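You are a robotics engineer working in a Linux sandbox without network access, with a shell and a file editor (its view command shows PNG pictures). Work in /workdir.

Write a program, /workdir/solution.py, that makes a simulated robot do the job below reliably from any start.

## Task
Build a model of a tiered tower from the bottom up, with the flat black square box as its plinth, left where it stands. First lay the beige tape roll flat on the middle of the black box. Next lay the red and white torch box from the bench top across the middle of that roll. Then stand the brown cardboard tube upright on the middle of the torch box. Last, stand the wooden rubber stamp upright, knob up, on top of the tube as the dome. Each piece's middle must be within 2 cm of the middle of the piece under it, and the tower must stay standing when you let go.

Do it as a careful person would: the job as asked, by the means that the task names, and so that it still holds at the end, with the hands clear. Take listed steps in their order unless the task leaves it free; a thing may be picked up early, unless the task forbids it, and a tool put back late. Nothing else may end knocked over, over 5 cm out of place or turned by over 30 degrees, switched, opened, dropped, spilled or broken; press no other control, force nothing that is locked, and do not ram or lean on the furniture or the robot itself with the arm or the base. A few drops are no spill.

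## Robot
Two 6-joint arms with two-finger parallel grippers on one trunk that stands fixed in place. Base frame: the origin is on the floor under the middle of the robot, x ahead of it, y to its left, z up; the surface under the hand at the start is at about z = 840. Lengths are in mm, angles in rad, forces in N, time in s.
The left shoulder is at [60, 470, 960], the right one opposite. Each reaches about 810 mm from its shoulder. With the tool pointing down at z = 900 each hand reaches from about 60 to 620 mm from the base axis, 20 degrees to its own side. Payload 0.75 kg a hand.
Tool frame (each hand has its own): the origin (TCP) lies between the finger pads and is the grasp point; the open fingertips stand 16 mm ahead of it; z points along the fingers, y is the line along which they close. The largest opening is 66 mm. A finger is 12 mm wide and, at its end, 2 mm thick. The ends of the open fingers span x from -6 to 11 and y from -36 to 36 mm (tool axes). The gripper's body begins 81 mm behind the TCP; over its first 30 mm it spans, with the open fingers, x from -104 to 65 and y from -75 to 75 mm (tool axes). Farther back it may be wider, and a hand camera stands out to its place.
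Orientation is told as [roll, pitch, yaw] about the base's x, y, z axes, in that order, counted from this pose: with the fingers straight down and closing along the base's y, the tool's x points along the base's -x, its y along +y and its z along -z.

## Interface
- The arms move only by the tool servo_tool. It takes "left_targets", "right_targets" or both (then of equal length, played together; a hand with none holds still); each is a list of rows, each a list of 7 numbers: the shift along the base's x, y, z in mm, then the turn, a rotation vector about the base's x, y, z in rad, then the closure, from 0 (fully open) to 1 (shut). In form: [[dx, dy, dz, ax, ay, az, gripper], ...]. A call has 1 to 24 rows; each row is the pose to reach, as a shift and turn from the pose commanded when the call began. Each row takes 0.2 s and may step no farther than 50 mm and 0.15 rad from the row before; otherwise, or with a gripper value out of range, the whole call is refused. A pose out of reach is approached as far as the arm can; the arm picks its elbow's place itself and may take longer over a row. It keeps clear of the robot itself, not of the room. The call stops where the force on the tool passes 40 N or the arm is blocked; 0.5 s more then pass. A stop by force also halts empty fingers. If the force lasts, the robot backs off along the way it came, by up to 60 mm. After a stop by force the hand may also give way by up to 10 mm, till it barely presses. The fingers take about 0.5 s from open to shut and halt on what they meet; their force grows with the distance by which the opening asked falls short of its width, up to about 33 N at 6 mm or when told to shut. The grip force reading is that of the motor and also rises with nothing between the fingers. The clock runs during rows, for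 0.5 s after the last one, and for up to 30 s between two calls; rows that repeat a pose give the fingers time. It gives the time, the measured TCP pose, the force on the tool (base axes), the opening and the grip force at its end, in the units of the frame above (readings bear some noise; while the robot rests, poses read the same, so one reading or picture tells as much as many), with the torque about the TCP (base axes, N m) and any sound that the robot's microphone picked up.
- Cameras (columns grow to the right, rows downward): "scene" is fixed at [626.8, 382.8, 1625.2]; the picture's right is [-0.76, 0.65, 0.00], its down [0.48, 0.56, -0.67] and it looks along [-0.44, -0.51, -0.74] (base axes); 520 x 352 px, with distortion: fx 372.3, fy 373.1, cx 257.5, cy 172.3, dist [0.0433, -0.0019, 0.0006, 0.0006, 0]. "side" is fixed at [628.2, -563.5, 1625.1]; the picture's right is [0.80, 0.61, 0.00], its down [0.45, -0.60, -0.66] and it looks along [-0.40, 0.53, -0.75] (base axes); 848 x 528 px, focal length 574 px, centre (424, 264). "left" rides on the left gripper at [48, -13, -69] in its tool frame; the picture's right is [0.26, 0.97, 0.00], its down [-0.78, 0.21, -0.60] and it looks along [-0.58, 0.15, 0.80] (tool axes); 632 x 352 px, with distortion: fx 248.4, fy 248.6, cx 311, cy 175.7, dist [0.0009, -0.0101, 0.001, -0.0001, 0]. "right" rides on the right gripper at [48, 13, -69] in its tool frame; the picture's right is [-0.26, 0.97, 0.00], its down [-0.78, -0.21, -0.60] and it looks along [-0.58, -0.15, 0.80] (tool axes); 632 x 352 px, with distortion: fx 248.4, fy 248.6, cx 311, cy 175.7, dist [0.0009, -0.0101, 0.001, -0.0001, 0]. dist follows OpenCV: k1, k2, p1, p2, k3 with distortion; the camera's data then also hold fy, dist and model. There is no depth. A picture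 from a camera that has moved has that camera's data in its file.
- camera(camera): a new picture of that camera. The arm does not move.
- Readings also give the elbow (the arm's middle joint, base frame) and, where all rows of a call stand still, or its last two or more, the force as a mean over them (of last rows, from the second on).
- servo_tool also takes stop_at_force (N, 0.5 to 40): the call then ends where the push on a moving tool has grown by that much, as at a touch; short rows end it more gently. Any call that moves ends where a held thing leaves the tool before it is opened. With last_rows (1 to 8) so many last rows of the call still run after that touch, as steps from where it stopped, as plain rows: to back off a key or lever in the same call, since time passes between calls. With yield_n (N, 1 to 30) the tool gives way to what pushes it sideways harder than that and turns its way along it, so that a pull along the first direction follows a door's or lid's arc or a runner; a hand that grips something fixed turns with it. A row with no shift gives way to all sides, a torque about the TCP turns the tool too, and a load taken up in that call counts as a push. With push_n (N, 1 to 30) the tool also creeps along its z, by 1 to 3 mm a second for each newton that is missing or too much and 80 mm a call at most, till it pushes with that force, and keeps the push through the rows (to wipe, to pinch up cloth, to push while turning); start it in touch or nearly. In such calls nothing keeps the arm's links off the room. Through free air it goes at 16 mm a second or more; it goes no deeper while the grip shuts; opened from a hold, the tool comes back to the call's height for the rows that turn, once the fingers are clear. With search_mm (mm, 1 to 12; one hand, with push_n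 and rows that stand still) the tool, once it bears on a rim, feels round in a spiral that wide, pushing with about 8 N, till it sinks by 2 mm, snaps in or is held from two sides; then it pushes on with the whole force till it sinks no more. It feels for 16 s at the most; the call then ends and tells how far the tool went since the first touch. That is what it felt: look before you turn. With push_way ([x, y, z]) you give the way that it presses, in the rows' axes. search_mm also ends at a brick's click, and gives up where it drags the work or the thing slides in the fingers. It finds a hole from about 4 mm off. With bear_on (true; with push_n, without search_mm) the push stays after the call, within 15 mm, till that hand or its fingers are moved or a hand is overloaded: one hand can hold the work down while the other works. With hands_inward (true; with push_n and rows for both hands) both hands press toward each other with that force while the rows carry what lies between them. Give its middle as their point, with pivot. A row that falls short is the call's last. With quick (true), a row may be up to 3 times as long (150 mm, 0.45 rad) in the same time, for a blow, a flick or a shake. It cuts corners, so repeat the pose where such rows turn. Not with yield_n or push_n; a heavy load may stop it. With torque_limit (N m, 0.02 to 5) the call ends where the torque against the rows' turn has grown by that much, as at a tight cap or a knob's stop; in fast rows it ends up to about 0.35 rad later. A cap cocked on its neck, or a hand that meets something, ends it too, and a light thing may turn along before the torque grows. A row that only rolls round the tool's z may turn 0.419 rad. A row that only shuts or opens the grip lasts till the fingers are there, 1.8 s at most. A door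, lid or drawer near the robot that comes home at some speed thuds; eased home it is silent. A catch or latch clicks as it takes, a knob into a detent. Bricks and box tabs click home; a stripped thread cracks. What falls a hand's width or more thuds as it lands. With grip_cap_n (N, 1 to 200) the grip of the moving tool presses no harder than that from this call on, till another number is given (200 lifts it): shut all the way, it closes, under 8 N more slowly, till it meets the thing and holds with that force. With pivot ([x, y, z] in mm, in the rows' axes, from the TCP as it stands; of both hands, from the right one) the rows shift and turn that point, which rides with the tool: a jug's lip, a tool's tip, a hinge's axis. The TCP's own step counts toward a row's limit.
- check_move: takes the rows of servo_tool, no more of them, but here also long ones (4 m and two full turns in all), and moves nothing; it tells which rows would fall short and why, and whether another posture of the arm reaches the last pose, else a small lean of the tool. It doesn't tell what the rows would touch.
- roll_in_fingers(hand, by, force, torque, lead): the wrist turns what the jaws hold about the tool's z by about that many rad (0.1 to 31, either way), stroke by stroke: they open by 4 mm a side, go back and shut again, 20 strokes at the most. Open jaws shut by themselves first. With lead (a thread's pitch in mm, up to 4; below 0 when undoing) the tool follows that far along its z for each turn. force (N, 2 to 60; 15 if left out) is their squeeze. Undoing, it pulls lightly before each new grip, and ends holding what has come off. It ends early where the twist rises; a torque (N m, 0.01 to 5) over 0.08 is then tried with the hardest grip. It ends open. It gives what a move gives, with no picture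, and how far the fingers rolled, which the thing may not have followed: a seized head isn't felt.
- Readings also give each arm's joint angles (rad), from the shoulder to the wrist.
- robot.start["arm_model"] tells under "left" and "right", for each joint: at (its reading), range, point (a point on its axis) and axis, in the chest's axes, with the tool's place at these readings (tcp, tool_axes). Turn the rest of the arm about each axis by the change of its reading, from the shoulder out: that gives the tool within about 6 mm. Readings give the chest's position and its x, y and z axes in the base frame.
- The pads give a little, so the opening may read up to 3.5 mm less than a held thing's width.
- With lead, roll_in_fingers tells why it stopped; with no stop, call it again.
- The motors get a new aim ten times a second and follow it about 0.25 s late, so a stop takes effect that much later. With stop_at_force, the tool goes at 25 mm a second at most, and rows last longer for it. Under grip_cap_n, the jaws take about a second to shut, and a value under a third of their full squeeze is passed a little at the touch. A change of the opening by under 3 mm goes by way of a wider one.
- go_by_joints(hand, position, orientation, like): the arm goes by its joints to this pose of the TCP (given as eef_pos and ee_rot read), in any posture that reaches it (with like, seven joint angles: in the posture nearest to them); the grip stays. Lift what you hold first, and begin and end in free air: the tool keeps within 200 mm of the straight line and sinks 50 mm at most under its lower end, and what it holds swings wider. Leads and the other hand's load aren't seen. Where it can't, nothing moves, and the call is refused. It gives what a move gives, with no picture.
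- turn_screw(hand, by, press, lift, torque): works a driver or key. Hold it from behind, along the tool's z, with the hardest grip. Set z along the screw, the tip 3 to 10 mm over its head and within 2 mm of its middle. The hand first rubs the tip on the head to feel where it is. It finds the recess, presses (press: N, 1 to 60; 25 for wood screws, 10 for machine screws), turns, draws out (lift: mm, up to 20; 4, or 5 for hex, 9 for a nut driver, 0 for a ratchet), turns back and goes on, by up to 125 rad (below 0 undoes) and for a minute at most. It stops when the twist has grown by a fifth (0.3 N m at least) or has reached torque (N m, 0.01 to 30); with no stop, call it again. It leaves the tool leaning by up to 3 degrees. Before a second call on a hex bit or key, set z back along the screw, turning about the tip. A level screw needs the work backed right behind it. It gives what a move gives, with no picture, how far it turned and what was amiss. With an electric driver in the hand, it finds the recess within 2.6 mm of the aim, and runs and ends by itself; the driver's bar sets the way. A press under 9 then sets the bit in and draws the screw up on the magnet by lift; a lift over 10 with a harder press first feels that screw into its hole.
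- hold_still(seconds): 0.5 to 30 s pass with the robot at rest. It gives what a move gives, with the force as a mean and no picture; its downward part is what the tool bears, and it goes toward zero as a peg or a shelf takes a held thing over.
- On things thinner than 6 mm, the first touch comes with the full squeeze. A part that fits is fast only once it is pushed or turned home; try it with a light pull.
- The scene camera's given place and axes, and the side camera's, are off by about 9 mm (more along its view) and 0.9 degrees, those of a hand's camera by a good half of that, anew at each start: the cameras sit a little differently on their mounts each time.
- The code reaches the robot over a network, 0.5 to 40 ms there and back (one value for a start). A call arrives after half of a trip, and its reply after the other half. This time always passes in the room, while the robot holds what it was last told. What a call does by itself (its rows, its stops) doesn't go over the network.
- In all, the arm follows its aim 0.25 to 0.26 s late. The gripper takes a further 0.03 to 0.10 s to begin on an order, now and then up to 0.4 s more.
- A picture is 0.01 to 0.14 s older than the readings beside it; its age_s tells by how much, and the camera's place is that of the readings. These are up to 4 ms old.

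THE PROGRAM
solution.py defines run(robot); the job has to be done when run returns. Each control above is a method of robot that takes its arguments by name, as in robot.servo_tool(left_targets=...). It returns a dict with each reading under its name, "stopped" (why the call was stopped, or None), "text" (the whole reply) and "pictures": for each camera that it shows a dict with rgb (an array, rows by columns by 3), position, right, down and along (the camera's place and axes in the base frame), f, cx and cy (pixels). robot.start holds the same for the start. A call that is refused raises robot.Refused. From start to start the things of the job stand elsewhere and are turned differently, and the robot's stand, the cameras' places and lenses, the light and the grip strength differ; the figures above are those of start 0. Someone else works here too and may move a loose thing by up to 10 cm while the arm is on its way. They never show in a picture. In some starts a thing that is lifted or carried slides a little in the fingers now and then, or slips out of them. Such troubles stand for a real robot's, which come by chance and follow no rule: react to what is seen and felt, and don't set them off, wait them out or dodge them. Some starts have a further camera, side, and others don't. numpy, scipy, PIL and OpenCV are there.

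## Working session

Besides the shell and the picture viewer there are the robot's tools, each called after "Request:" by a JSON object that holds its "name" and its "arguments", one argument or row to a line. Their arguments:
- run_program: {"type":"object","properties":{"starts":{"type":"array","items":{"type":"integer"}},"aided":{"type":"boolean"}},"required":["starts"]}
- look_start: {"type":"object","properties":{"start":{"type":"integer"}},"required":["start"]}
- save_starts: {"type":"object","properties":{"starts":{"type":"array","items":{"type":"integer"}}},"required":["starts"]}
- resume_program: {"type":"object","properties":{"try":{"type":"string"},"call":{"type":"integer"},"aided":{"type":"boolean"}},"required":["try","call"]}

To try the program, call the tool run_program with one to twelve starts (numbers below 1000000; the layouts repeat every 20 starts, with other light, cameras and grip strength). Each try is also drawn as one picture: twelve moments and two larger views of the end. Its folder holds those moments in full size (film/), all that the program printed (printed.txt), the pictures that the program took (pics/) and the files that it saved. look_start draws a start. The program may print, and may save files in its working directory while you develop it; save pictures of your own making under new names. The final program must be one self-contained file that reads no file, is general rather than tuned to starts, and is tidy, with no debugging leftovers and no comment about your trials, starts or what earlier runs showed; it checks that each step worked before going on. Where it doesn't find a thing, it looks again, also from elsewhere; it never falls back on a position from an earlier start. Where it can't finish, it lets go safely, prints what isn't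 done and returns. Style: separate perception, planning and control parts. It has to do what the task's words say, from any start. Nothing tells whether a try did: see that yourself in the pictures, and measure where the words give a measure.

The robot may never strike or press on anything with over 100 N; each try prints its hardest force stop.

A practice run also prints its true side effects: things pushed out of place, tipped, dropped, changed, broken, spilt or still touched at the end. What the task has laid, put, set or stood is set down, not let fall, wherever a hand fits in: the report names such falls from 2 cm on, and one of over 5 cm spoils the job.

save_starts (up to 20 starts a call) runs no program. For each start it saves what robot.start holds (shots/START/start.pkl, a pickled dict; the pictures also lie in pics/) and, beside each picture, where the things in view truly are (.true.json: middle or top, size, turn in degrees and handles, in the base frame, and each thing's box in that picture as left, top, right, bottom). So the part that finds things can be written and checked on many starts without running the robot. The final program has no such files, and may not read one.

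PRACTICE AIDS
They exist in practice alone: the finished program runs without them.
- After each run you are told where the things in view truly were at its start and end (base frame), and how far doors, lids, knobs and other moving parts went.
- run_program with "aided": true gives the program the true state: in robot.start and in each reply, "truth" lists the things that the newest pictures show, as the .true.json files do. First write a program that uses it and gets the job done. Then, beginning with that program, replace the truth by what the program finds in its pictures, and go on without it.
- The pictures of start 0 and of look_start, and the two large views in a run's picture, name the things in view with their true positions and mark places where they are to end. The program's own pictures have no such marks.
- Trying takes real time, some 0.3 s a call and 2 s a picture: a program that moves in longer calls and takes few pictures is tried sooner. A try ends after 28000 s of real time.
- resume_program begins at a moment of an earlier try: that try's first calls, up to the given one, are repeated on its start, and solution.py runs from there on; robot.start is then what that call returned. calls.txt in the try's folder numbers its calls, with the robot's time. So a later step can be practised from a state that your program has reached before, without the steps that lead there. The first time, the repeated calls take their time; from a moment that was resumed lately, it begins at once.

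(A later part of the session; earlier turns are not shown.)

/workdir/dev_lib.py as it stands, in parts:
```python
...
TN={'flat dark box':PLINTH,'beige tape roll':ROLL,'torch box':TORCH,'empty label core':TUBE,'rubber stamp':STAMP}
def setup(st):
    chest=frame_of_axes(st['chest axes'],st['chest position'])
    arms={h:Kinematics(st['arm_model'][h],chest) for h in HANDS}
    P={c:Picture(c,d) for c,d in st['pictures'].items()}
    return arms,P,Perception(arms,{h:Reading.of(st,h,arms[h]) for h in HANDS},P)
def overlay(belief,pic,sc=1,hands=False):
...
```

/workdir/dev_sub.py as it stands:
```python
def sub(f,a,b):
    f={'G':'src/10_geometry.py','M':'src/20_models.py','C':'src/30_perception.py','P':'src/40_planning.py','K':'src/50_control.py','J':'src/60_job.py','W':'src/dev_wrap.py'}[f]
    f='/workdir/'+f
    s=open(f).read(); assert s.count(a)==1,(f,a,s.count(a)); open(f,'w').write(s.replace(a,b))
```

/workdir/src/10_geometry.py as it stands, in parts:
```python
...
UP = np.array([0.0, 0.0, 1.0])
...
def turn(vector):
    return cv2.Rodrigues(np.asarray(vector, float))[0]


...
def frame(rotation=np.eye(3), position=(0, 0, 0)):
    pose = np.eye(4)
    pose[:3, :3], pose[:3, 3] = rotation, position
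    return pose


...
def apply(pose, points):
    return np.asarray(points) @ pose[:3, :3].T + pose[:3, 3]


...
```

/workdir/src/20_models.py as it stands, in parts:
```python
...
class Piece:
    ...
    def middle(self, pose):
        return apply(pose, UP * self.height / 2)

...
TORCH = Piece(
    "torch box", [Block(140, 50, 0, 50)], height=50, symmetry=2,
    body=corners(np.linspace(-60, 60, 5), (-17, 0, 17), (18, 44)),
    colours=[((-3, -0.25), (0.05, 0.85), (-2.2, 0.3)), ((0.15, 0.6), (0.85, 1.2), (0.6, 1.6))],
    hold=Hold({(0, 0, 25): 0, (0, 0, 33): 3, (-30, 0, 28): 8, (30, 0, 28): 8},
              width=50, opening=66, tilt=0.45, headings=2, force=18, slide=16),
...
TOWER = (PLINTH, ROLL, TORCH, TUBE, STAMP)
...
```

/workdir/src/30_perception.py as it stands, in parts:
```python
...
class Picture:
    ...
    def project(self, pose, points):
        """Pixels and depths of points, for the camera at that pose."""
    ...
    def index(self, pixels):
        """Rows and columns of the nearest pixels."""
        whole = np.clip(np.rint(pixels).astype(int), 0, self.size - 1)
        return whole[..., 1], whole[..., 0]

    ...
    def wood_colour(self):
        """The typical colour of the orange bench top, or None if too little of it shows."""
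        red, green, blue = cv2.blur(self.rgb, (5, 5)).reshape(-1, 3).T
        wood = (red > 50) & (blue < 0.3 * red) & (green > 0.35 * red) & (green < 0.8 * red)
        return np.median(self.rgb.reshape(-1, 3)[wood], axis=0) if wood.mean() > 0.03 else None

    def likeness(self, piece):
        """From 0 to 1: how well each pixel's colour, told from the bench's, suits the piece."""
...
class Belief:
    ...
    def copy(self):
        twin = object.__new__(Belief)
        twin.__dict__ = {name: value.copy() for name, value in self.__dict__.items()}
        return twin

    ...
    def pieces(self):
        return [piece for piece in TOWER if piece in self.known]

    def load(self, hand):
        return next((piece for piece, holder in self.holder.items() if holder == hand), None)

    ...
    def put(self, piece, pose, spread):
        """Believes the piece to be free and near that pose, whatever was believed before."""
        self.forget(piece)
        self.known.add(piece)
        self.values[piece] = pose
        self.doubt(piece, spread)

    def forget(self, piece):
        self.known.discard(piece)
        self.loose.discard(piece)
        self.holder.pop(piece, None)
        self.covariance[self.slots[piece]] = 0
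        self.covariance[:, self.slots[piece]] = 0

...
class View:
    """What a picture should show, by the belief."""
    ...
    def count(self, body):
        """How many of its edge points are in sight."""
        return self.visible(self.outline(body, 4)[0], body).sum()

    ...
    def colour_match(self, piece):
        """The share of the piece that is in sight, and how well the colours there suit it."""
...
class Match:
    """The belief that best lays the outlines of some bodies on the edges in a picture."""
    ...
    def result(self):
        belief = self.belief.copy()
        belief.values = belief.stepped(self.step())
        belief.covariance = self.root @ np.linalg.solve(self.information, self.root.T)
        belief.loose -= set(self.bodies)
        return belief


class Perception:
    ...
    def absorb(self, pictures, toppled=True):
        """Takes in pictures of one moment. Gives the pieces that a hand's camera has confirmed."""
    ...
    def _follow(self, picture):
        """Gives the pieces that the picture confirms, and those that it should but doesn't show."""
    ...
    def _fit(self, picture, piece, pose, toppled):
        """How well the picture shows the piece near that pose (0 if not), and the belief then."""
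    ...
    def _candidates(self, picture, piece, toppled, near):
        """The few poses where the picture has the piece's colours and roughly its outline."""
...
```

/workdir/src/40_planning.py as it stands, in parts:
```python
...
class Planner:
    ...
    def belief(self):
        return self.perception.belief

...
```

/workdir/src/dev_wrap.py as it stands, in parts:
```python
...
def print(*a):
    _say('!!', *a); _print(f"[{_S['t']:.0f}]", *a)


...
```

View /workdir/runs/011_start227/film.png

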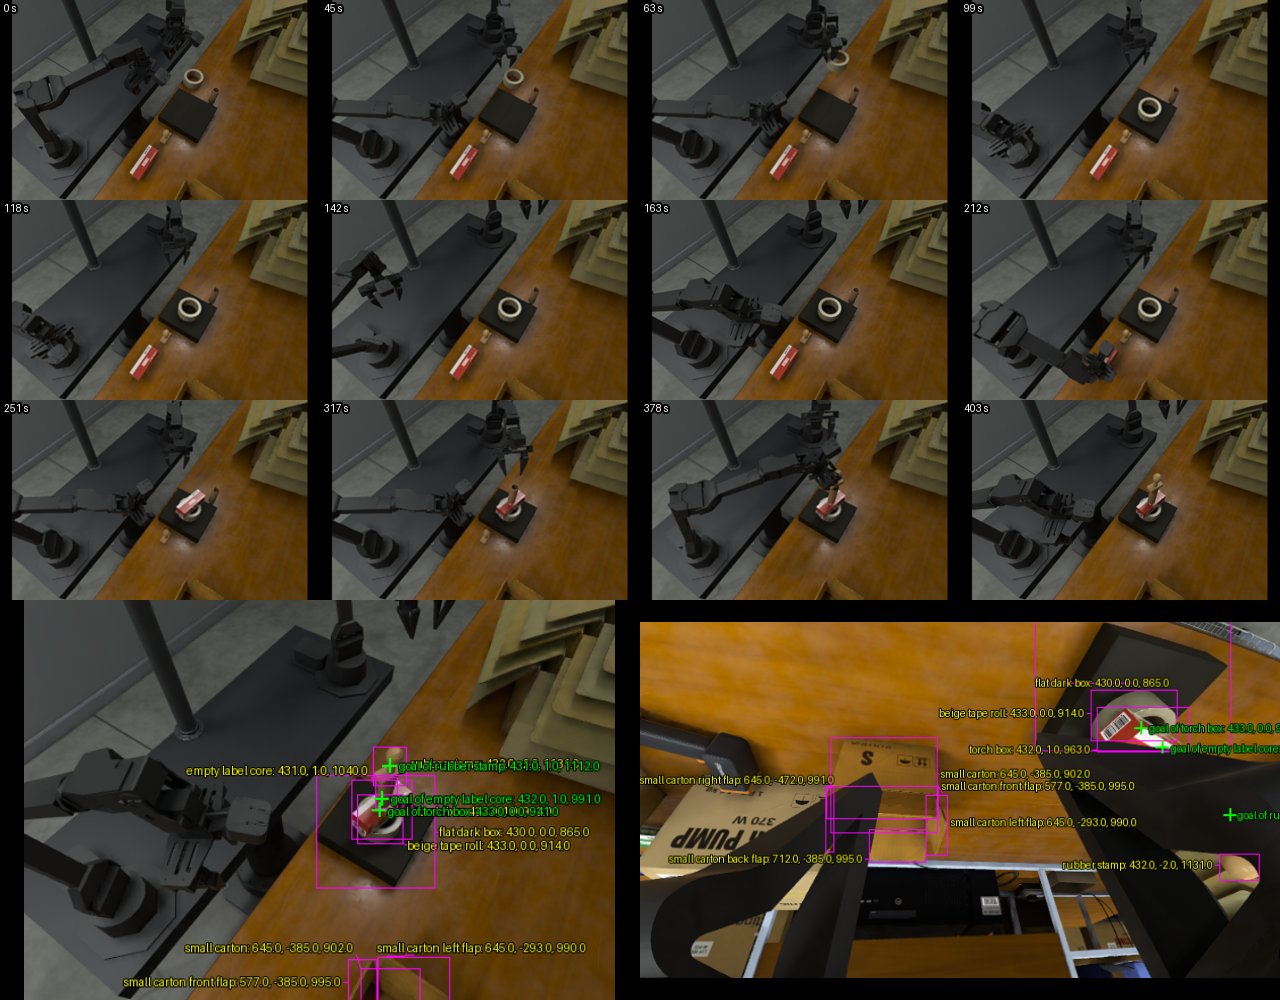

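```bash
cd /workdir && export OMP_NUM_THREADS=1 && cat > /tmp/a.py <<'E'
from dev_lib import *
st=pickle.load(open('/workdir/runs/011_start227/log.pkl','rb'))[0][2]
arms,P,per=setup(st)
for c in ('scene','side','left','right'):
    per.absorb([P[c]],toppled=False)
    print(c,P[c].bench_colour,[p.name for p in per.belief.pieces()])
ims=[cv2.resize(overlay(per.belief,P[c]),(632,400)) for c in ('scene','side','left','right')]
cv2.imwrite('v/m.png',np.vstack([np.hstack(ims[:2]),np.hstack(ims[2:])]))
per.belief.forget(TORCH)
for c in ('scene','side','right'):
    pic=P[c]
    for pose in per._candidates(pic,TORCH,False,None):
        trial=per.belief.copy();trial.put(TORCH,pose,np.array(per.SPOTTED));m=Match(trial,pic,[TORCH])
        print(c,pose[:3,3],round(np.degrees(np.arctan2(pose[1,0],pose[0,0]))),m.support[TORCH],m.count[TORCH],View(m.result(),pic).colour_match(TORCH),per._fit(pic,TORCH,pose,False)[0])
    t=per.belief.copy();t.put(TORCH,frame(turn(UP*np.pi/2),[392,-308,840]),np.array(per.SPOTTED));m=Match(t,pic,[TORCH]);print(' truth',m.support,m.count,View(m.result(),pic).colour_match(TORCH))
E
PYTHONPATH=. python /tmp/a.py
```

```text
Traceback (most recent call last):
  File "/tmp/a.py", line 1, in <module>
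    from dev_lib import *
  File "/workdir/dev_lib.py", line 2, in <module>
    for _f in sorted(glob.glob('/workdir/src/[1-6]*.py')): exec(compile(open(_f).read(),_f,'exec'))
                                                           ~~~~^^^^^^^^^^^^^^^^^^^^^^^^^^^^^^^^^^^^
  File "/workdir/src/10_geometry.py", line 13, in <module>
    import cv2
ModuleNotFoundError: No module named 'cv2'
```

View /workdir/v/m.png

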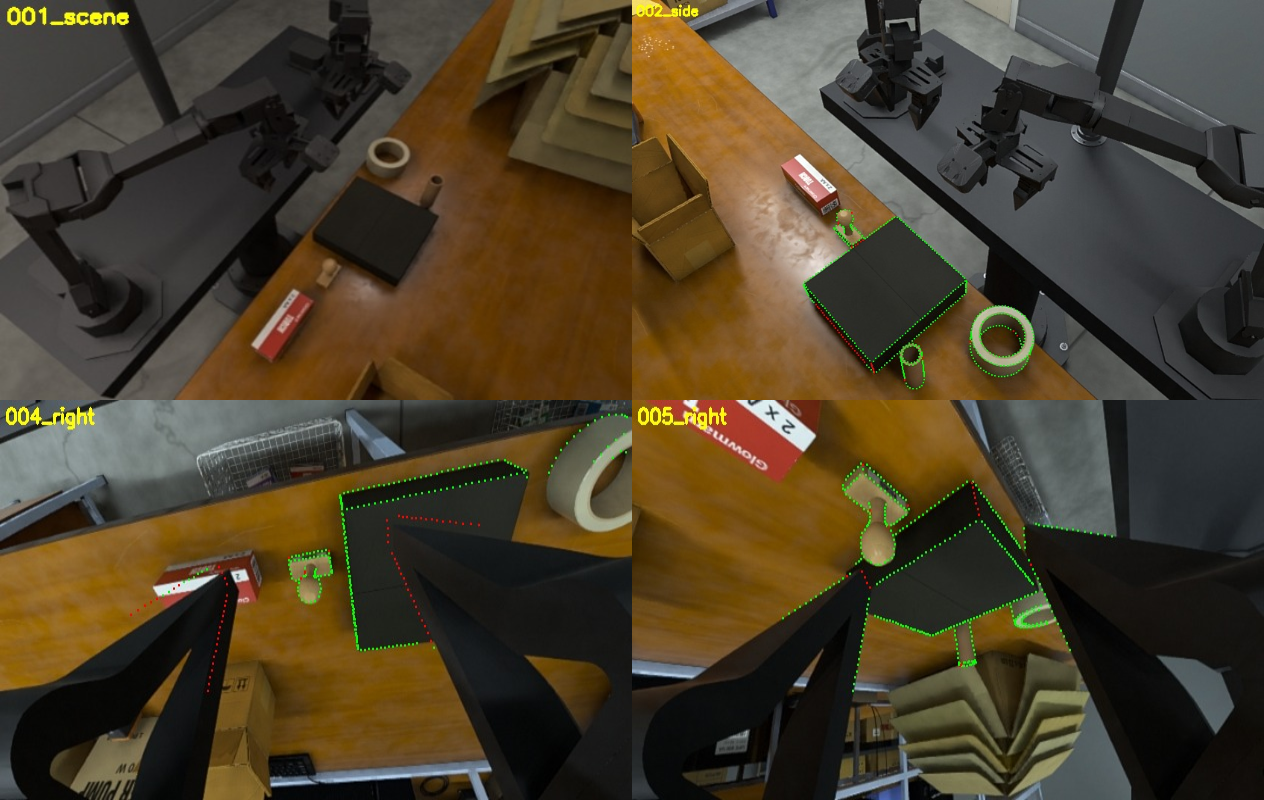

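```bash
cd /workdir && export OMP_NUM_THREADS=1 && cp /tmp/a.py dev_tmp.py && python dev_tmp.py
```

```text
Traceback (most recent call last):
  File "/workdir/dev_tmp.py", line 3, in <module>
    arms,P,per=setup(st)
               ~~~~~^^^^
  File "/workdir/dev_lib.py", line 9, in setup
    P={c:Picture(c,d) for c,d in st['pictures'].items()}
                                 ~~^^^^^^^^^^^^
KeyError: 'pictures'
```

```bash
cd /workdir && export OMP_NUM_THREADS=1 && cat src/dev_wrap.py | head -70; cat >> dev_lib.py <<'E'

def start_of(run):
    st=dict(pickle.load(open(f'/workdir/runs/{run}/log.pkl','rb'))[0][2]);st['pictures']={}
    for f in sorted(glob.glob(f'/workdir/runs/{run}/st_00[1-4]_*.pkl')):
        s,cam,rgb,focal,centre,dist,pose,bc,truth=pickle.load(open(f,'rb'))
        st['pictures'].setdefault(cam,dict(f=focal[0],fy=focal[1],cx=centre[0],cy=centre[1],dist=dist,right=pose[:3,0],down=pose[:3,1],along=pose[:3,2],position=pose[:3,3],rgb=rgb))
    return st
E
sed -i "s#^st=.*#st=start_of('011_start227')#" dev_tmp.py; python dev_tmp.py
```

```text
# ---------------------------------------------------------------- development logging
import pickle, time, traceback
np.set_printoptions(precision=1, suppress=True, linewidth=200)
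_TN = {'flat dark box': PLINTH, 'beige tape roll': ROLL, 'torch box': TORCH, 'empty label core': TUBE, 'rubber stamp': STAMP}
_S = dict(t=0, truth=None, n=0, log=[], calls=0)


class _Spy:
    def __init__(s, robot):
        s.r, s.start, s.Refused = robot, robot.start, robot.Refused
        _S['log'].append(('start', None, {k: v for k, v in robot.start.items() if k != 'pictures'}))

    def __getattr__(s, name):
        def call(**kw):
            r = getattr(s.r, name)(**kw)
            _S['calls'] += 1
            _S['t'] = r.get('t', _S['t'])
            if r.get('truth'): _S['truth'] = r['truth']
            _S['log'].append((name, kw, {k: v for k, v in r.items() if k != 'pictures'}))
            _S['last'] = r if 't' in r else _S.get('last')
            return r
        return call


_LOG = open('log.txt', 'w')
_print = print


def _say(*a): _print(f"[{_S['t']:6.1f} #{_S['calls']}]", *a, file=_LOG, flush=True)


def print(*a):
    _say('!!', *a); _print(f"[{_S['t']:.0f}]", *a)


def _overlay(belief, pic, name):
    im = np.ascontiguousarray(pic.rgb[:, :, ::-1].astype(np.uint8)); v = View(belief, pic)
    for b in belief.pieces() + ([pic.camera] if pic.camera in HANDS else []):
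        X, t = v.outline(b, 4); s = v.visible(X, b)
        if not s.any(): continue
        u, n, d = v.normals(X[s], t[s]); w = pic.nearest_edges(u, n, np.hypot(.8, np.minimum(.35 * pic.focal[0] / d, 1.5)))[1]
        for q, ww in zip(u, w):
            x, y = np.rint(q).astype(int); im[max(y - 1, 0):y + 1, max(x - 1, 0):x + 1] = (0, 255, 0) if ww > .5 else (0, 0, 255)
    cv2.putText(im, name, (5, 20), 0, .6, (0, 255, 255), 2)
    cv2.imwrite(f'ov_{name}.jpg', im, [cv2.IMWRITE_JPEG_QUALITY, 92])


def _wrap(cls, name, after=None, before=None):
    f = getattr(cls, name)
    def g(self, *a, **k):
        b = before(self, *a, **k) if before else None
        r = f(self, *a, **k)
        if after: after(self, r, b, *a, **k)
        return r
    setattr(cls, name, g)


def _absorbed(per, r, before, pic):
    b = per.belief; _S['n'] += 1; name = f"{_S['n']:03d}_{pic.camera}"
    confirmed, missed = r
    pickle.dump((before, pic.camera, pic.rgb.astype(np.uint8), pic.focal, pic.centre, pic.distortion, pic.pose, per.bench_colours, _S['truth']), open(f'st_{name}.pkl', 'wb'))
    _overlay(b, pic, name)
    tr = {_TN[t['name']]: t for t in _S['truth'] or [] if t['name'] in _TN}
    err = {p: p.middle(b.pose(p)) - tr[p]['centre'] for p in b.pieces() if p in tr}
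    ref = err.get(PLINTH, 0)
    text = ' '.join(f"{p.name[:4]}{e - (0 if p is PLINTH else ref)}" for p, e in err.items() if p in b.holder or p in b.loose or p in missed or norm(e - ref) > 4)
    for p in b.holder:
        text += f" lean {np.degrees(lean_of(b.pose(p))):.1f}" + (f"/{tr[p]['tilt']}" if p in tr else '') + f" inhand{b.values[p][:3, 3]}"
scene [92. 55. 12.] ['black box', 'tape roll', 'cardboard tube', 'rubber stamp']
side [120.  78.  20.] ['black box', 'tape roll', 'cardboard tube', 'rubber stamp']
left [106.  66.  12.] ['black box', 'tape roll', 'cardboard tube', 'rubber stamp']
right [118.  80.  17.] ['black box', 'tape roll', 'cardboard tube', 'rubber stamp']
scene [ 385. -310.  840.] 90 0.6825396825396826 63 (np.float64(1.0), np.float32(0.73351794)) 0.0
scene [ 390. -270.  840.] 90 0.6825396825396826 63 (np.float64(1.0), np.float32(0.742548)) 0.0
scene [ 390. -365.  840.] 90 0.6666666666666666 63 (np.float64(1.0), np.float32(0.681189)) 0.0
scene [ 390. -250.  840.] 105 0.3492063492063492 63 (np.float64(1.0), np.float32(0.33551705)) 0.0
 truth {Piece(name='torch box', solids=[<dev_lib.Block object at 0x7f0992556850>], height=50, body=array([[-60., -17.,  18.],
       [-60., -17.,  44.],
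       [-60.,   0.,  18.],
       [-60.,   0.,  44.],
       [-60.,  17.,  18.],
       [-60.,  17.,  44.],
       [-30., -17.,  18.],
       [-30., -17.,  44.],
       [-30.,   0.,  18.],
       [-30.,   0.,  44.],
       [-30.,  17.,  18.],
       [-30.,  17.,  44.],
       [  0., -17.,  18.],
       [  0., -17.,  44.],
       [  0.,   0.,  18.],
       [  0.,   0.,  44.],
       [  0.,  17.,  18.],
       [  0.,  17.,  44.],
       [ 30., -17.,  18.],
       [ 30., -17.,  44.],
       [ 30.,   0.,  18.],
       [ 30.,   0.,  44.],
       [ 30.,  17.,  18.],
       [ 30.,  17.,  44.],
       [ 60., -17.,  18.],
       [ 60., -17.,  44.],
       [ 60.,   0.,  18.],
       [ 60.,   0.,  44.],
       [ 60.,  17.,  18.],
       [ 60.,  17.,  44.]]), colours=[((-3, -0.25), (0.05, 0.85), (-2.2, 0.3)), ((0.15, 0.6), (0.85, 1.2), (0.6, 1.6))], symmetry=2, hold=Hold(contacts={(0, 0, 25): 0, (0, 0, 33): 3, (-30, 0, 28): 8, (30, 0, 28): 8}, width=50, opening=66, tilt=0.45, headings=2, force=18, slide=16), toppled=(array([[  0.,   0.,   1., -25.],
       [  0.,   1.,   0.,   0.],
       [ -1.,   0.,   0.,  70.],
       [  0.,   0.,   0.,   1.]]),), reversible=True): np.float64(0.6825396825396826)} {Piece(name='torch box', solids=[<dev_lib.Block object at 0x7f0992556850>], height=50, body=array([[-60., -17.,  18.],
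       [-60., -17.,  44.],
       [-60.,   0.,  18.],
       [-60.,   0.,  44.],
       [-60.,  17.,  18.],
       [-60.,  17.,  44.],
       [-30., -17.,  18.],
       [-30., -17.,  44.],
       [-30.,   0.,  18.],
       [-30.,   0.,  44.],
       [-30.,  17.,  18.],
       [-30.,  17.,  44.],
       [  0., -17.,  18.],
       [  0., -17.,  44.],
       [  0.,   0.,  18.],
       [  0.,   0.,  44.],
       [  0.,  17.,  18.],
       [  0.,  17.,  44.],
       [ 30., -17.,  18.],
       [ 30., -17.,  44.],
       [ 30.,   0.,  18.],
       [ 30.,   0.,  44.],
       [ 30.,  17.,  18.],
       [ 30.,  17.,  44.],
       [ 60., -17.,  18.],
       [ 60., -17.,  44.],
       [ 60.,   0.,  18.],
       [ 60.,   0.,  44.],
       [ 60.,  17.,  18.],
       [ 60.,  17.,  44.]]), colours=[((-3, -0.25), (0.05, 0.85), (-2.2, 0.3)), ((0.15, 0.6), (0.85, 1.2), (0.6, 1.6))], symmetry=2, hold=Hold(contacts={(0, 0, 25): 0, (0, 0, 33): 3, (-30, 0, 28): 8, (30, 0, 28): 8}, width=50, opening=66, tilt=0.45, headings=2, force=18, slide=16), toppled=(array([[  0.,   0.,   1., -25.],
       [  0.,   1.,   0.,   0.],
       [ -1.,   0.,   0.,  70.],
       [  0.,   0.,   0.,   1.]]),), reversible=True): np.int64(63)} (np.float64(1.0), np.float32(0.729569))
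side [ 395. -315.  840.] 90 0.8645833333333334 96 (np.float64(1.0), np.float32(0.42389318)) 0.0
side [ 375. -315.  840.] 75 0.8645833333333334 96 (np.float64(1.0), np.float32(0.42389318)) 0.0
side [ 395. -270.  840.] 75 0.8541666666666666 96 (np.float64(1.0), np.float32(0.42389318)) 0.0
side [ 270. -385.  840.] 90 0.23333333333333334 90 (np.float64(1.0), np.float32(0.79596066)) 0.0
 truth {Piece(name='torch box', solids=[<dev_lib.Block object at 0x7f0992556850>], height=50, body=array([[-60., -17.,  18.],
       [-60., -17.,  44.],
       [-60.,   0.,  18.],
       [-60.,   0.,  44.],
       [-60.,  17.,  18.],
       [-60.,  17.,  44.],
       [-30., -17.,  18.],
       [-30., -17.,  44.],
       [-30.,   0.,  18.],
       [-30.,   0.,  44.],
       [-30.,  17.,  18.],
       [-30.,  17.,  44.],
       [  0., -17.,  18.],
       [  0., -17.,  44.],
       [  0.,   0.,  18.],
       [  0.,   0.,  44.],
       [  0.,  17.,  18.],
       [  0.,  17.,  44.],
       [ 30., -17.,  18.],
       [ 30., -17.,  44.],
       [ 30.,   0.,  18.],
       [ 30.,   0.,  44.],
       [ 30.,  17.,  18.],
       [ 30.,  17.,  44.],
       [ 60., -17.,  18.],
       [ 60., -17.,  44.],
       [ 60.,   0.,  18.],
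       [ 60.,   0.,  44.],
       [ 60.,  17.,  18.],
       [ 60.,  17.,  44.]]), colours=[((-3, -0.25), (0.05, 0.85), (-2.2, 0.3)), ((0.15, 0.6), (0.85, 1.2), (0.6, 1.6))], symmetry=2, hold=Hold(contacts={(0, 0, 25): 0, (0, 0, 33): 3, (-30, 0, 28): 8, (30, 0, 28): 8}, width=50, opening=66, tilt=0.45, headings=2, force=18, slide=16), toppled=(array([[  0.,   0.,   1., -25.],
       [  0.,   1.,   0.,   0.],
       [ -1.,   0.,   0.,  70.],
       [  0.,   0.,   0.,   1.]]),), reversible=True): np.float64(0.8541666666666666)} {Piece(name='torch box', solids=[<dev_lib.Block object at 0x7f0992556850>], height=50, body=array([[-60., -17.,  18.],
       [-60., -17.,  44.],
       [-60.,   0.,  18.],
       [-60.,   0.,  44.],
       [-60.,  17.,  18.],
       [-60.,  17.,  44.],
       [-30., -17.,  18.],
       [-30., -17.,  44.],
       [-30.,   0.,  18.],
       [-30.,   0.,  44.],
       [-30.,  17.,  18.],
       [-30.,  17.,  44.],
       [  0., -17.,  18.],
       [  0., -17.,  44.],
       [  0.,   0.,  18.],
       [  0.,   0.,  44.],
       [  0.,  17.,  18.],
       [  0.,  17.,  44.],
       [ 30., -17.,  18.],
       [ 30., -17.,  44.],
       [ 30.,   0.,  18.],
       [ 30.,   0.,  44.],
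       [ 30.,  17.,  18.],
       [ 30.,  17.,  44.],
       [ 60., -17.,  18.],
       [ 60., -17.,  44.],
       [ 60.,   0.,  18.],
       [ 60.,   0.,  44.],
       [ 60.,  17.,  18.],
       [ 60.,  17.,  44.]]), colours=[((-3, -0.25), (0.05, 0.85), (-2.2, 0.3)), ((0.15, 0.6), (0.85, 1.2), (0.6, 1.6))], symmetry=2, hold=Hold(contacts={(0, 0, 25): 0, (0, 0, 33): 3, (-30, 0, 28): 8, (30, 0, 28): 8}, width=50, opening=66, tilt=0.45, headings=2, force=18, slide=16), toppled=(array([[  0.,   0.,   1., -25.],
       [  0.,   1.,   0.,   0.],
       [ -1.,   0.,   0.,  70.],
       [  0.,   0.,   0.,   1.]]),), reversible=True): np.int64(96)} (np.float64(1.0), np.float32(0.42389318))
right [ 210. -450.  840.] 90 0.49333333333333335 75 (np.float64(0.8666666666666667), np.float32(0.6218942)) 0.0
right [ 220. -475.  840.] 105 0.6376811594202898 69 (np.float64(0.8333333333333334), np.float32(0.543823)) 0.0
right [ 205. -360.  840.] 90 0.34328358208955223 67 (np.float64(1.0), np.float32(0.6510719)) 0.0
right [ 225. -240.  840.] 90 0.30833333333333335 120 (np.float64(1.0), np.float32(0.17719051)) 0.0
 truth {Piece(name='torch box', solids=[<dev_lib.Block object at 0x7f0992556850>], height=50, body=array([[-60., -17.,  18.],
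       [-60., -17.,  44.],
       [-60.,   0.,  18.],
       [-60.,   0.,  44.],
       [-60.,  17.,  18.],
       [-60.,  17.,  44.],
       [-30., -17.,  18.],
       [-30., -17.,  44.],
       [-30.,   0.,  18.],
       [-30.,   0.,  44.],
       [-30.,  17.,  18.],
       [-30.,  17.,  44.],
       [  0., -17.,  18.],
       [  0., -17.,  44.],
       [  0.,   0.,  18.],
       [  0.,   0.,  44.],
       [  0.,  17.,  18.],
       [  0.,  17.,  44.],
       [ 30., -17.,  18.],
       [ 30., -17.,  44.],
       [ 30.,   0.,  18.],
       [ 30.,   0.,  44.],
       [ 30.,  17.,  18.],
       [ 30.,  17.,  44.],
       [ 60., -17.,  18.],
       [ 60., -17.,  44.],
       [ 60.,   0.,  18.],
       [ 60.,   0.,  44.],
       [ 60.,  17.,  18.],
       [ 60.,  17.,  44.]]), colours=[((-3, -0.25), (0.05, 0.85), (-2.2, 0.3)), ((0.15, 0.6), (0.85, 1.2), (0.6, 1.6))], symmetry=2, hold=Hold(contacts={(0, 0, 25): 0, (0, 0, 33): 3, (-30, 0, 28): 8, (30, 0, 28): 8}, width=50, opening=66, tilt=0.45, headings=2, force=18, slide=16), toppled=(array([[  0.,   0.,   1., -25.],
       [  0.,   1.,   0.,   0.],
       [ -1.,   0.,   0.,  70.],
       [  0.,   0.,   0.,   1.]]),), reversible=True): np.float64(0.855072463768116)} {Piece(name='torch box', solids=[<dev_lib.Block object at 0x7f0992556850>], height=50, body=array([[-60., -17.,  18.],
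       [-60., -17.,  44.],
       [-60.,   0.,  18.],
       [-60.,   0.,  44.],
       [-60.,  17.,  18.],
       [-60.,  17.,  44.],
       [-30., -17.,  18.],
       [-30., -17.,  44.],
       [-30.,   0.,  18.],
       [-30.,   0.,  44.],
       [-30.,  17.,  18.],
       [-30.,  17.,  44.],
       [  0., -17.,  18.],
       [  0., -17.,  44.],
       [  0.,   0.,  18.],
       [  0.,   0.,  44.],
       [  0.,  17.,  18.],
       [  0.,  17.,  44.],
       [ 30., -17.,  18.],
       [ 30., -17.,  44.],
       [ 30.,   0.,  18.],
       [ 30.,   0.,  44.],
       [ 30.,  17.,  18.],
       [ 30.,  17.,  44.],
       [ 60., -17.,  18.],
       [ 60., -17.,  44.],
       [ 60.,   0.,  18.],
       [ 60.,   0.,  44.],
       [ 60.,  17.,  18.],
       [ 60.,  17.,  44.]]), colours=[((-3, -0.25), (0.05, 0.85), (-2.2, 0.3)), ((0.15, 0.6), (0.85, 1.2), (0.6, 1.6))], symmetry=2, hold=Hold(contacts={(0, 0, 25): 0, (0, 0, 33): 3, (-30, 0, 28): 8, (30, 0, 28): 8}, width=50, opening=66, tilt=0.45, headings=2, force=18, slide=16), toppled=(array([[  0.,   0.,   1., -25.],
       [  0.,   1.,   0.,   0.],
       [ -1.,   0.,   0.,  70.],
       [  0.,   0.,   0.,   1.]]),), reversible=True): np.int64(69)} (np.float64(0.3333333333333333), np.float32(0.9))
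```

```bash
cd /workdir && export OMP_NUM_THREADS=1 && cat dev_sub.py; cat > dev_starts.py <<'E'
from dev_lib import *
import os
for run in sys.argv[1:]:
    run=os.path.basename(run)
    if not glob.glob(f'runs/{run}/st_001*') or not os.path.exists(f'runs/{run}/log.pkl'): continue
    st=start_of(run);arms,P,per=setup(st);t=time.process_time()
    per.absorb([P['scene']],toppled=False)
    per.absorb(list(P[c] for c in ('scene','side','left','right') if c in P),toppled=False)
    t=time.process_time()-t
    tr={TN[x['name']]:x for x in st.get('truth') or [] if x['name'] in TN};b=per.belief
    out=[]
    for p in TOWER:
        if p not in b.known: out.append(p.name[:4]+' NONE');continue
        e=norm(b.middle(p)-tr[p]['centre']) if p in tr else -1
        cs=[]
        for c in P:
            sh,col=View(b,P[c]).colour_match(p)
            if sh>.5 and col<.62: cs.append(f'{c}:{col:.2f}')
        if e>12 or cs: out.append(f'{p.name[:4]} {e:.0f} '+' '.join(cs))
    print(run,f'{t:.0f}s','|'.join(out),flush=True)
E
(python dev_starts.py runs/008_* runs/009_* > /tmp/s1.txt 2>&1 &  python dev_starts.py runs/010_* runs/011_* > /tmp/s2.txt 2>&1; wait); cat /tmp/s1.txt /tmp/s2.txt | cut -c1-150
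```

```text
def sub(f,a,b):
    f={'G':'src/10_geometry.py','M':'src/20_models.py','C':'src/30_perception.py','P':'src/40_planning.py','K':'src/50_control.py','J':'src/60_job.py','W':'src/dev_wrap.py'}[f]
    f='/workdir/'+f
    s=open(f).read(); assert s.count(a)==1,(f,a,s.count(a)); open(f,'w').write(s.replace(a,b))
008_start0 17s 
008_start102 27s blac 19 |tape 50 side:0.54|torc 8 scene:0.34 side:0.40|card 39 side:0.61 left:0.00|rubb NONE
008_start103 17s 
008_start104 15s torc 2 scene:0.61
008_start105 19s blac 13 |torc 17 |card 10 side:0.55|rubb 16 
008_start106 18s torc 2 side:0.46
008_start107 18s 
008_start108 16s 
008_start109 34s torc 3 scene:0.37 side:0.49
008_start111 15s torc 4 side:0.55
009_start102 26s card 5 side:0.60|rubb 1 scene:0.59
009_start104 13s torc 2 scene:0.61
009_start105 18s blac 13 |torc 17 |card 10 side:0.55|rubb 16 
009_start110 32s torc 7 side:0.51
009_start112 17s rubb 5 right:0.51
009_start113 16s rubb 4 side:0.41
009_start114 24s 
009_start115 13s 
009_start116 13s 
009_start117 20s 
009_start118 35s torc 3 scene:0.39 side:0.55|card 2 side:0.59
009_start119 17s card 2 scene:0.59
010_start200 16s card 4 scene:0.60
010_start201 22s torc 7 scene:0.35
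010_start202 35s card 6 scene:0.61
010_start203 34s 
010_start204 17s torc 4 scene:0.49
010_start205 20s card 5 scene:0.49
010_start206 15s torc 8 side:0.61|card 3 scene:0.62
010_start207 17s card 0 side:0.61
010_start208 13s 
010_start209 14s torc 3 scene:0.61
010_start211 9s 
010_start213 12s 
011_start223 16s torc 7 scene:0.51
011_start224 15s torc 1 scene:0.56 side:0.54|card 7 side:0.40
011_start225 25s torc 10 scene:0.38
011_start226 26s 
011_start227 23s torc NONE
011_start232 12s torc 2 scene:0.61
011_start233 14s torc 5 scene:0.59|card 2 scene:0.61
011_start234 24s card 2 side:0.57
011_start236 19s 
011_start238 31s torc 4 scene:0.43
```

```bash
cd /workdir && export OMP_NUM_THREADS=1 && cat > dev_tmp.py <<'E'
from dev_lib import *
ims=[]
for run,c in (('011_start227','side'),('011_start225','scene'),('010_start201','scene'),('009_start118','scene'),('008_start109','scene'),('008_start102','scene'),('008_start102','side'),('008_start106','side')):
    st=start_of(run);arms,P,per=setup(st)
    tr={TN[x['name']]:x for x in st.get('truth') or [] if x['name'] in TN};b=per.belief
    for p,t in tr.items():
        hd=np.radians(t['turn'] if 'turn' in t else t['yaw'])
        b.put(p,frame(turn(UP*hd),np.r_[t['centre'][:2],840]),[1,1,.5,.003,.003,.02])
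    pic=P[c];pic.bench_colour=pic.wood_colour()
    m=Match(b,pic,list(tr));b=m.result()
    v=View(b,pic);px,_=pic.project(v.camera,apply(b.pose(TORCH),TORCH.body))
    red, green, blue = cv2.split(cv2.GaussianBlur(pic.rgb, (0, 0), 0.8) + 2);br,bg,_=pic.bench_colour+2
    F=np.stack([np.log(green / red * br / bg), blue / np.sqrt(red * green), np.log(green / bg)],-1)[pic.index(px)]
    L=pic.likeness(TORCH)[pic.index(px)]
    print(run,c,pic.bench_colour,round(L.mean(),2),round(m.support[TORCH],2),' '.join('%.2f/%.2f/%.1f'%tuple(f) for f in F[L<.5][::2]))
    x,y=px.mean(0).astype(int);ims.append(cv2.resize(np.pad(pic.rgb,((40,40),(40,40),(0,0)))[y:y+80,x:x+80,::-1].astype(np.uint8),None,fx=4,fy=4,interpolation=cv2.INTER_NEAREST))
cv2.imwrite('v/m.png',np.vstack([np.hstack(ims[:4]),np.hstack(ims[4:])]))
E
python - <<'E'
import pickle
print(pickle.load(open('/workdir/runs/011_start227/log.pkl','rb'))[0][2]['truth'][0])
E
python dev_tmp.py 2>&1 | tail -12 | cut -c1-260
```

```text
{'name': 'beige tape roll', 'centre': [349.0, 213.0, 864.0], 'size': [106.0, 103.0, 48.0], 'yaw': 67.0, 'tilt': 0, 'foot_top_z': [840.0, 888.0]}
011_start227 side [120.  78.  20.] 0.39 0.86 -0.00/0.80/0.5 -0.02/0.79/0.5 -0.02/0.78/0.5 -0.04/0.78/0.5 -0.13/0.54/-0.2 -0.01/0.78/0.5 -0.21/0.50/-0.3 -0.08/0.75/0.4 -0.12/0.74/0.4 -0.05/0.78/0.5
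011_start225 scene [96. 61. 13.] 0.31 0.94 -0.14/0.60/-0.5 -0.22/0.53/-0.6 0.10/0.80/0.6 -0.04/0.74/0.5 0.12/0.80/0.6 0.07/0.73/0.4 0.18/0.83/0.7 -0.03/0.68/0.3 0.10/0.79/0.6 -0.13/0.71/0.4 -0.05/0.73/0.5
010_start201 scene [95. 61. 15.] 0.35 0.77 -0.11/0.71/0.4 0.00/0.75/0.5 -0.09/0.71/0.4 0.15/0.81/0.8 0.07/0.78/0.6 0.06/0.79/0.6 -0.04/0.74/0.5 0.04/0.78/0.6 0.00/0.76/0.6 -0.17/0.51/-0.1
009_start118 scene [89. 55. 12.] 0.39 0.83 -0.18/0.60/-0.7 -0.13/0.66/0.2 -0.14/0.66/0.3 0.10/0.75/0.6 -0.12/0.67/0.3 0.04/0.73/0.5 -0.06/0.69/0.4 -0.14/0.65/0.3 -0.18/0.64/0.2
008_start109 scene [105.  65.  20.] 0.37 0.91 -0.05/0.71/0.5 -0.07/0.70/0.5 0.03/0.75/0.6 0.01/0.74/0.6 0.05/0.75/0.6 0.01/0.73/0.6 0.04/0.76/0.6 0.02/0.75/0.5 -0.02/0.73/0.5 -0.06/0.70/0.4
008_start102 scene [103.  65.  15.] 0.82 0.83 -0.14/0.65/0.4 -0.00/0.71/0.6 0.06/0.74/0.7
008_start102 side [101.  62.  12.] 0.64 0.96 -0.14/0.68/0.4 0.01/0.56/-0.1 0.08/0.77/0.7 0.17/0.82/0.9 0.13/0.79/0.8 0.12/0.80/0.9
008_start106 side [81. 52. 12.] 0.47 0.81 -0.08/0.73/0.5 -0.09/0.74/0.4 -0.12/0.73/0.4 -0.09/0.73/0.5 -0.09/0.73/0.4 -0.14/0.73/0.4 -0.17/0.71/0.4 -0.22/0.44/-0.1
```

View /workdir/v/m.png

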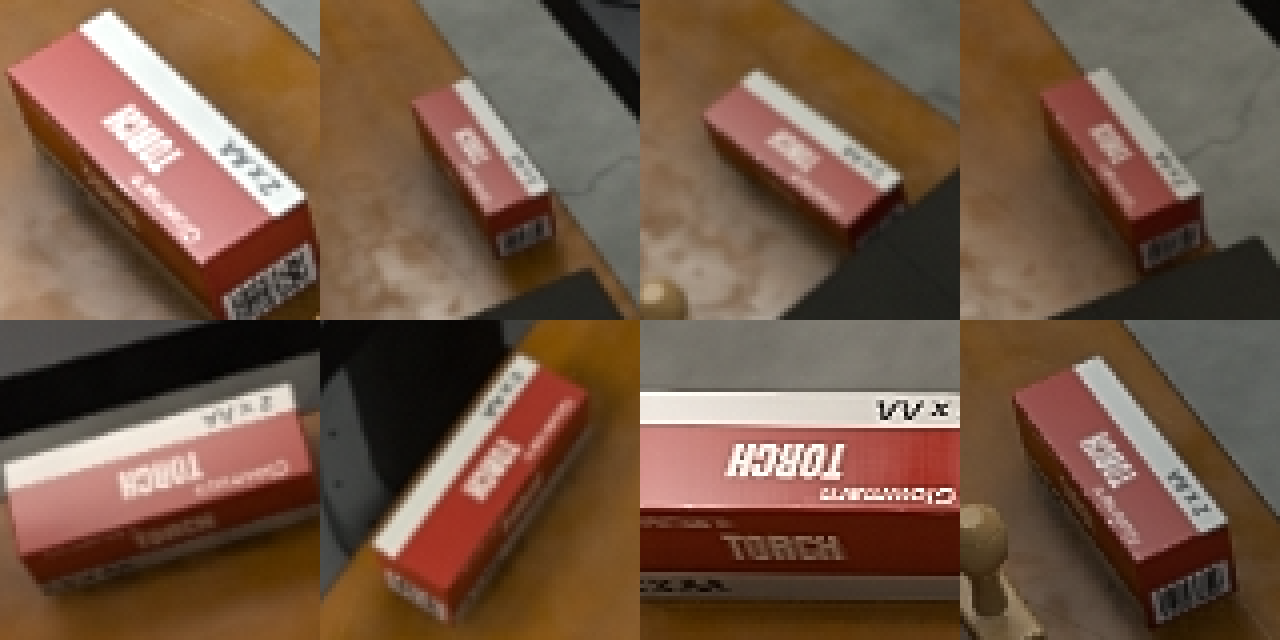

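```bash
cd /workdir && export OMP_NUM_THREADS=1 && python - <<'E'
from dev_sub import sub
sub('M','''    colours=[((-3, -0.25), (0.05, 0.85), (-2.2, 0.3)), ((0.15, 0.6), (0.85, 1.2), (0.6, 1.6))],
''','''    colours=[((-3, -0.25), (0.05, 0.85), (-2.2, 0.3)),      # red
             ((-0.3, 0.08), (0.66, 0.9), (0.1, 0.9)),       # red in the glare of a lamp
             ((0.15, 0.6), (0.85, 1.2), (0.6, 1.6))],       # white
''')
E
cat > dev_tmp.py <<'E'
from dev_lib import *
st=start_of(sys.argv[1]);arms,P,per=setup(st)
tr={TN[x['name']]:x for x in st.get('truth') or [] if x['name'] in TN}
def rep(s): print(s,[(p.name[:4],(per.belief.middle(p)-tr[p]['centre']).round()) for p in per.belief.pieces() if p in tr],[p.name for p in per.suspect])
per.absorb([P['scene']],toppled=False);rep('scene')
ims=[cv2.resize(overlay(per.belief,P['scene']),(632,400))]
for c in ('scene','side','left','right'):
    r=per._follow(P[c]);print([[p.name[:4] for p in x] for x in r]);rep(c)
    if c!='scene': ims.append(cv2.resize(overlay(per.belief,P[c]),(632,400)))
cv2.imwrite('v/m.png',np.vstack([np.hstack(ims[:2]),np.hstack(ims[2:])]))
E
python dev_tmp.py 008_start102 | sed 's/array//g'
```

```text
scene [('blac', ([-17.,  18.,   0.])), ('tape', ([ -0., -29.,  50.])), ('torc', ([-17.,  16.,   0.])), ('card', ([-17.,  21.,  -0.]))] ['black box', 'cardboard tube', 'torch box', 'tape roll', 'rubber stamp']
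[['blac', 'tape', 'card', 'torc'], []]
scene [('blac', ([-17.,  20.,   0.])), ('tape', ([ -0., -27.,  50.])), ('torc', ([-17.,  17.,   0.])), ('card', ([-17.,  23.,  -0.]))] ['black box', 'cardboard tube', 'torch box', 'tape roll', 'rubber stamp']
[['blac', 'torc', 'card'], ['tape']]
side [('blac', ([-10.,   6.,   0.])), ('tape', ([  8., -42.,  50.])), ('torc', ([-11.,   5.,  -0.])), ('card', ([-9.,  6.,  0.]))] ['black box', 'cardboard tube', 'torch box', 'tape roll', 'rubber stamp']
[['tape', 'blac'], ['card']]
left [('blac', ([ 12., -10.,   0.])), ('tape', ([ 5., -5., 50.])), ('torc', ([-19.,  40.,  -0.])), ('card', ([-10.,  40.,   0.]))] ['black box', 'cardboard tube', 'torch box', 'tape roll', 'rubber stamp']
[['blac', 'torc'], []]
right [('blac', ([ 15., -11.,   0.])), ('tape', ([ 6., -8., 50.])), ('torc', ([ 2., -8., -0.])), ('card', ([-10.,  38.,   0.]))] ['black box', 'cardboard tube', 'torch box', 'tape roll', 'rubber stamp']
```

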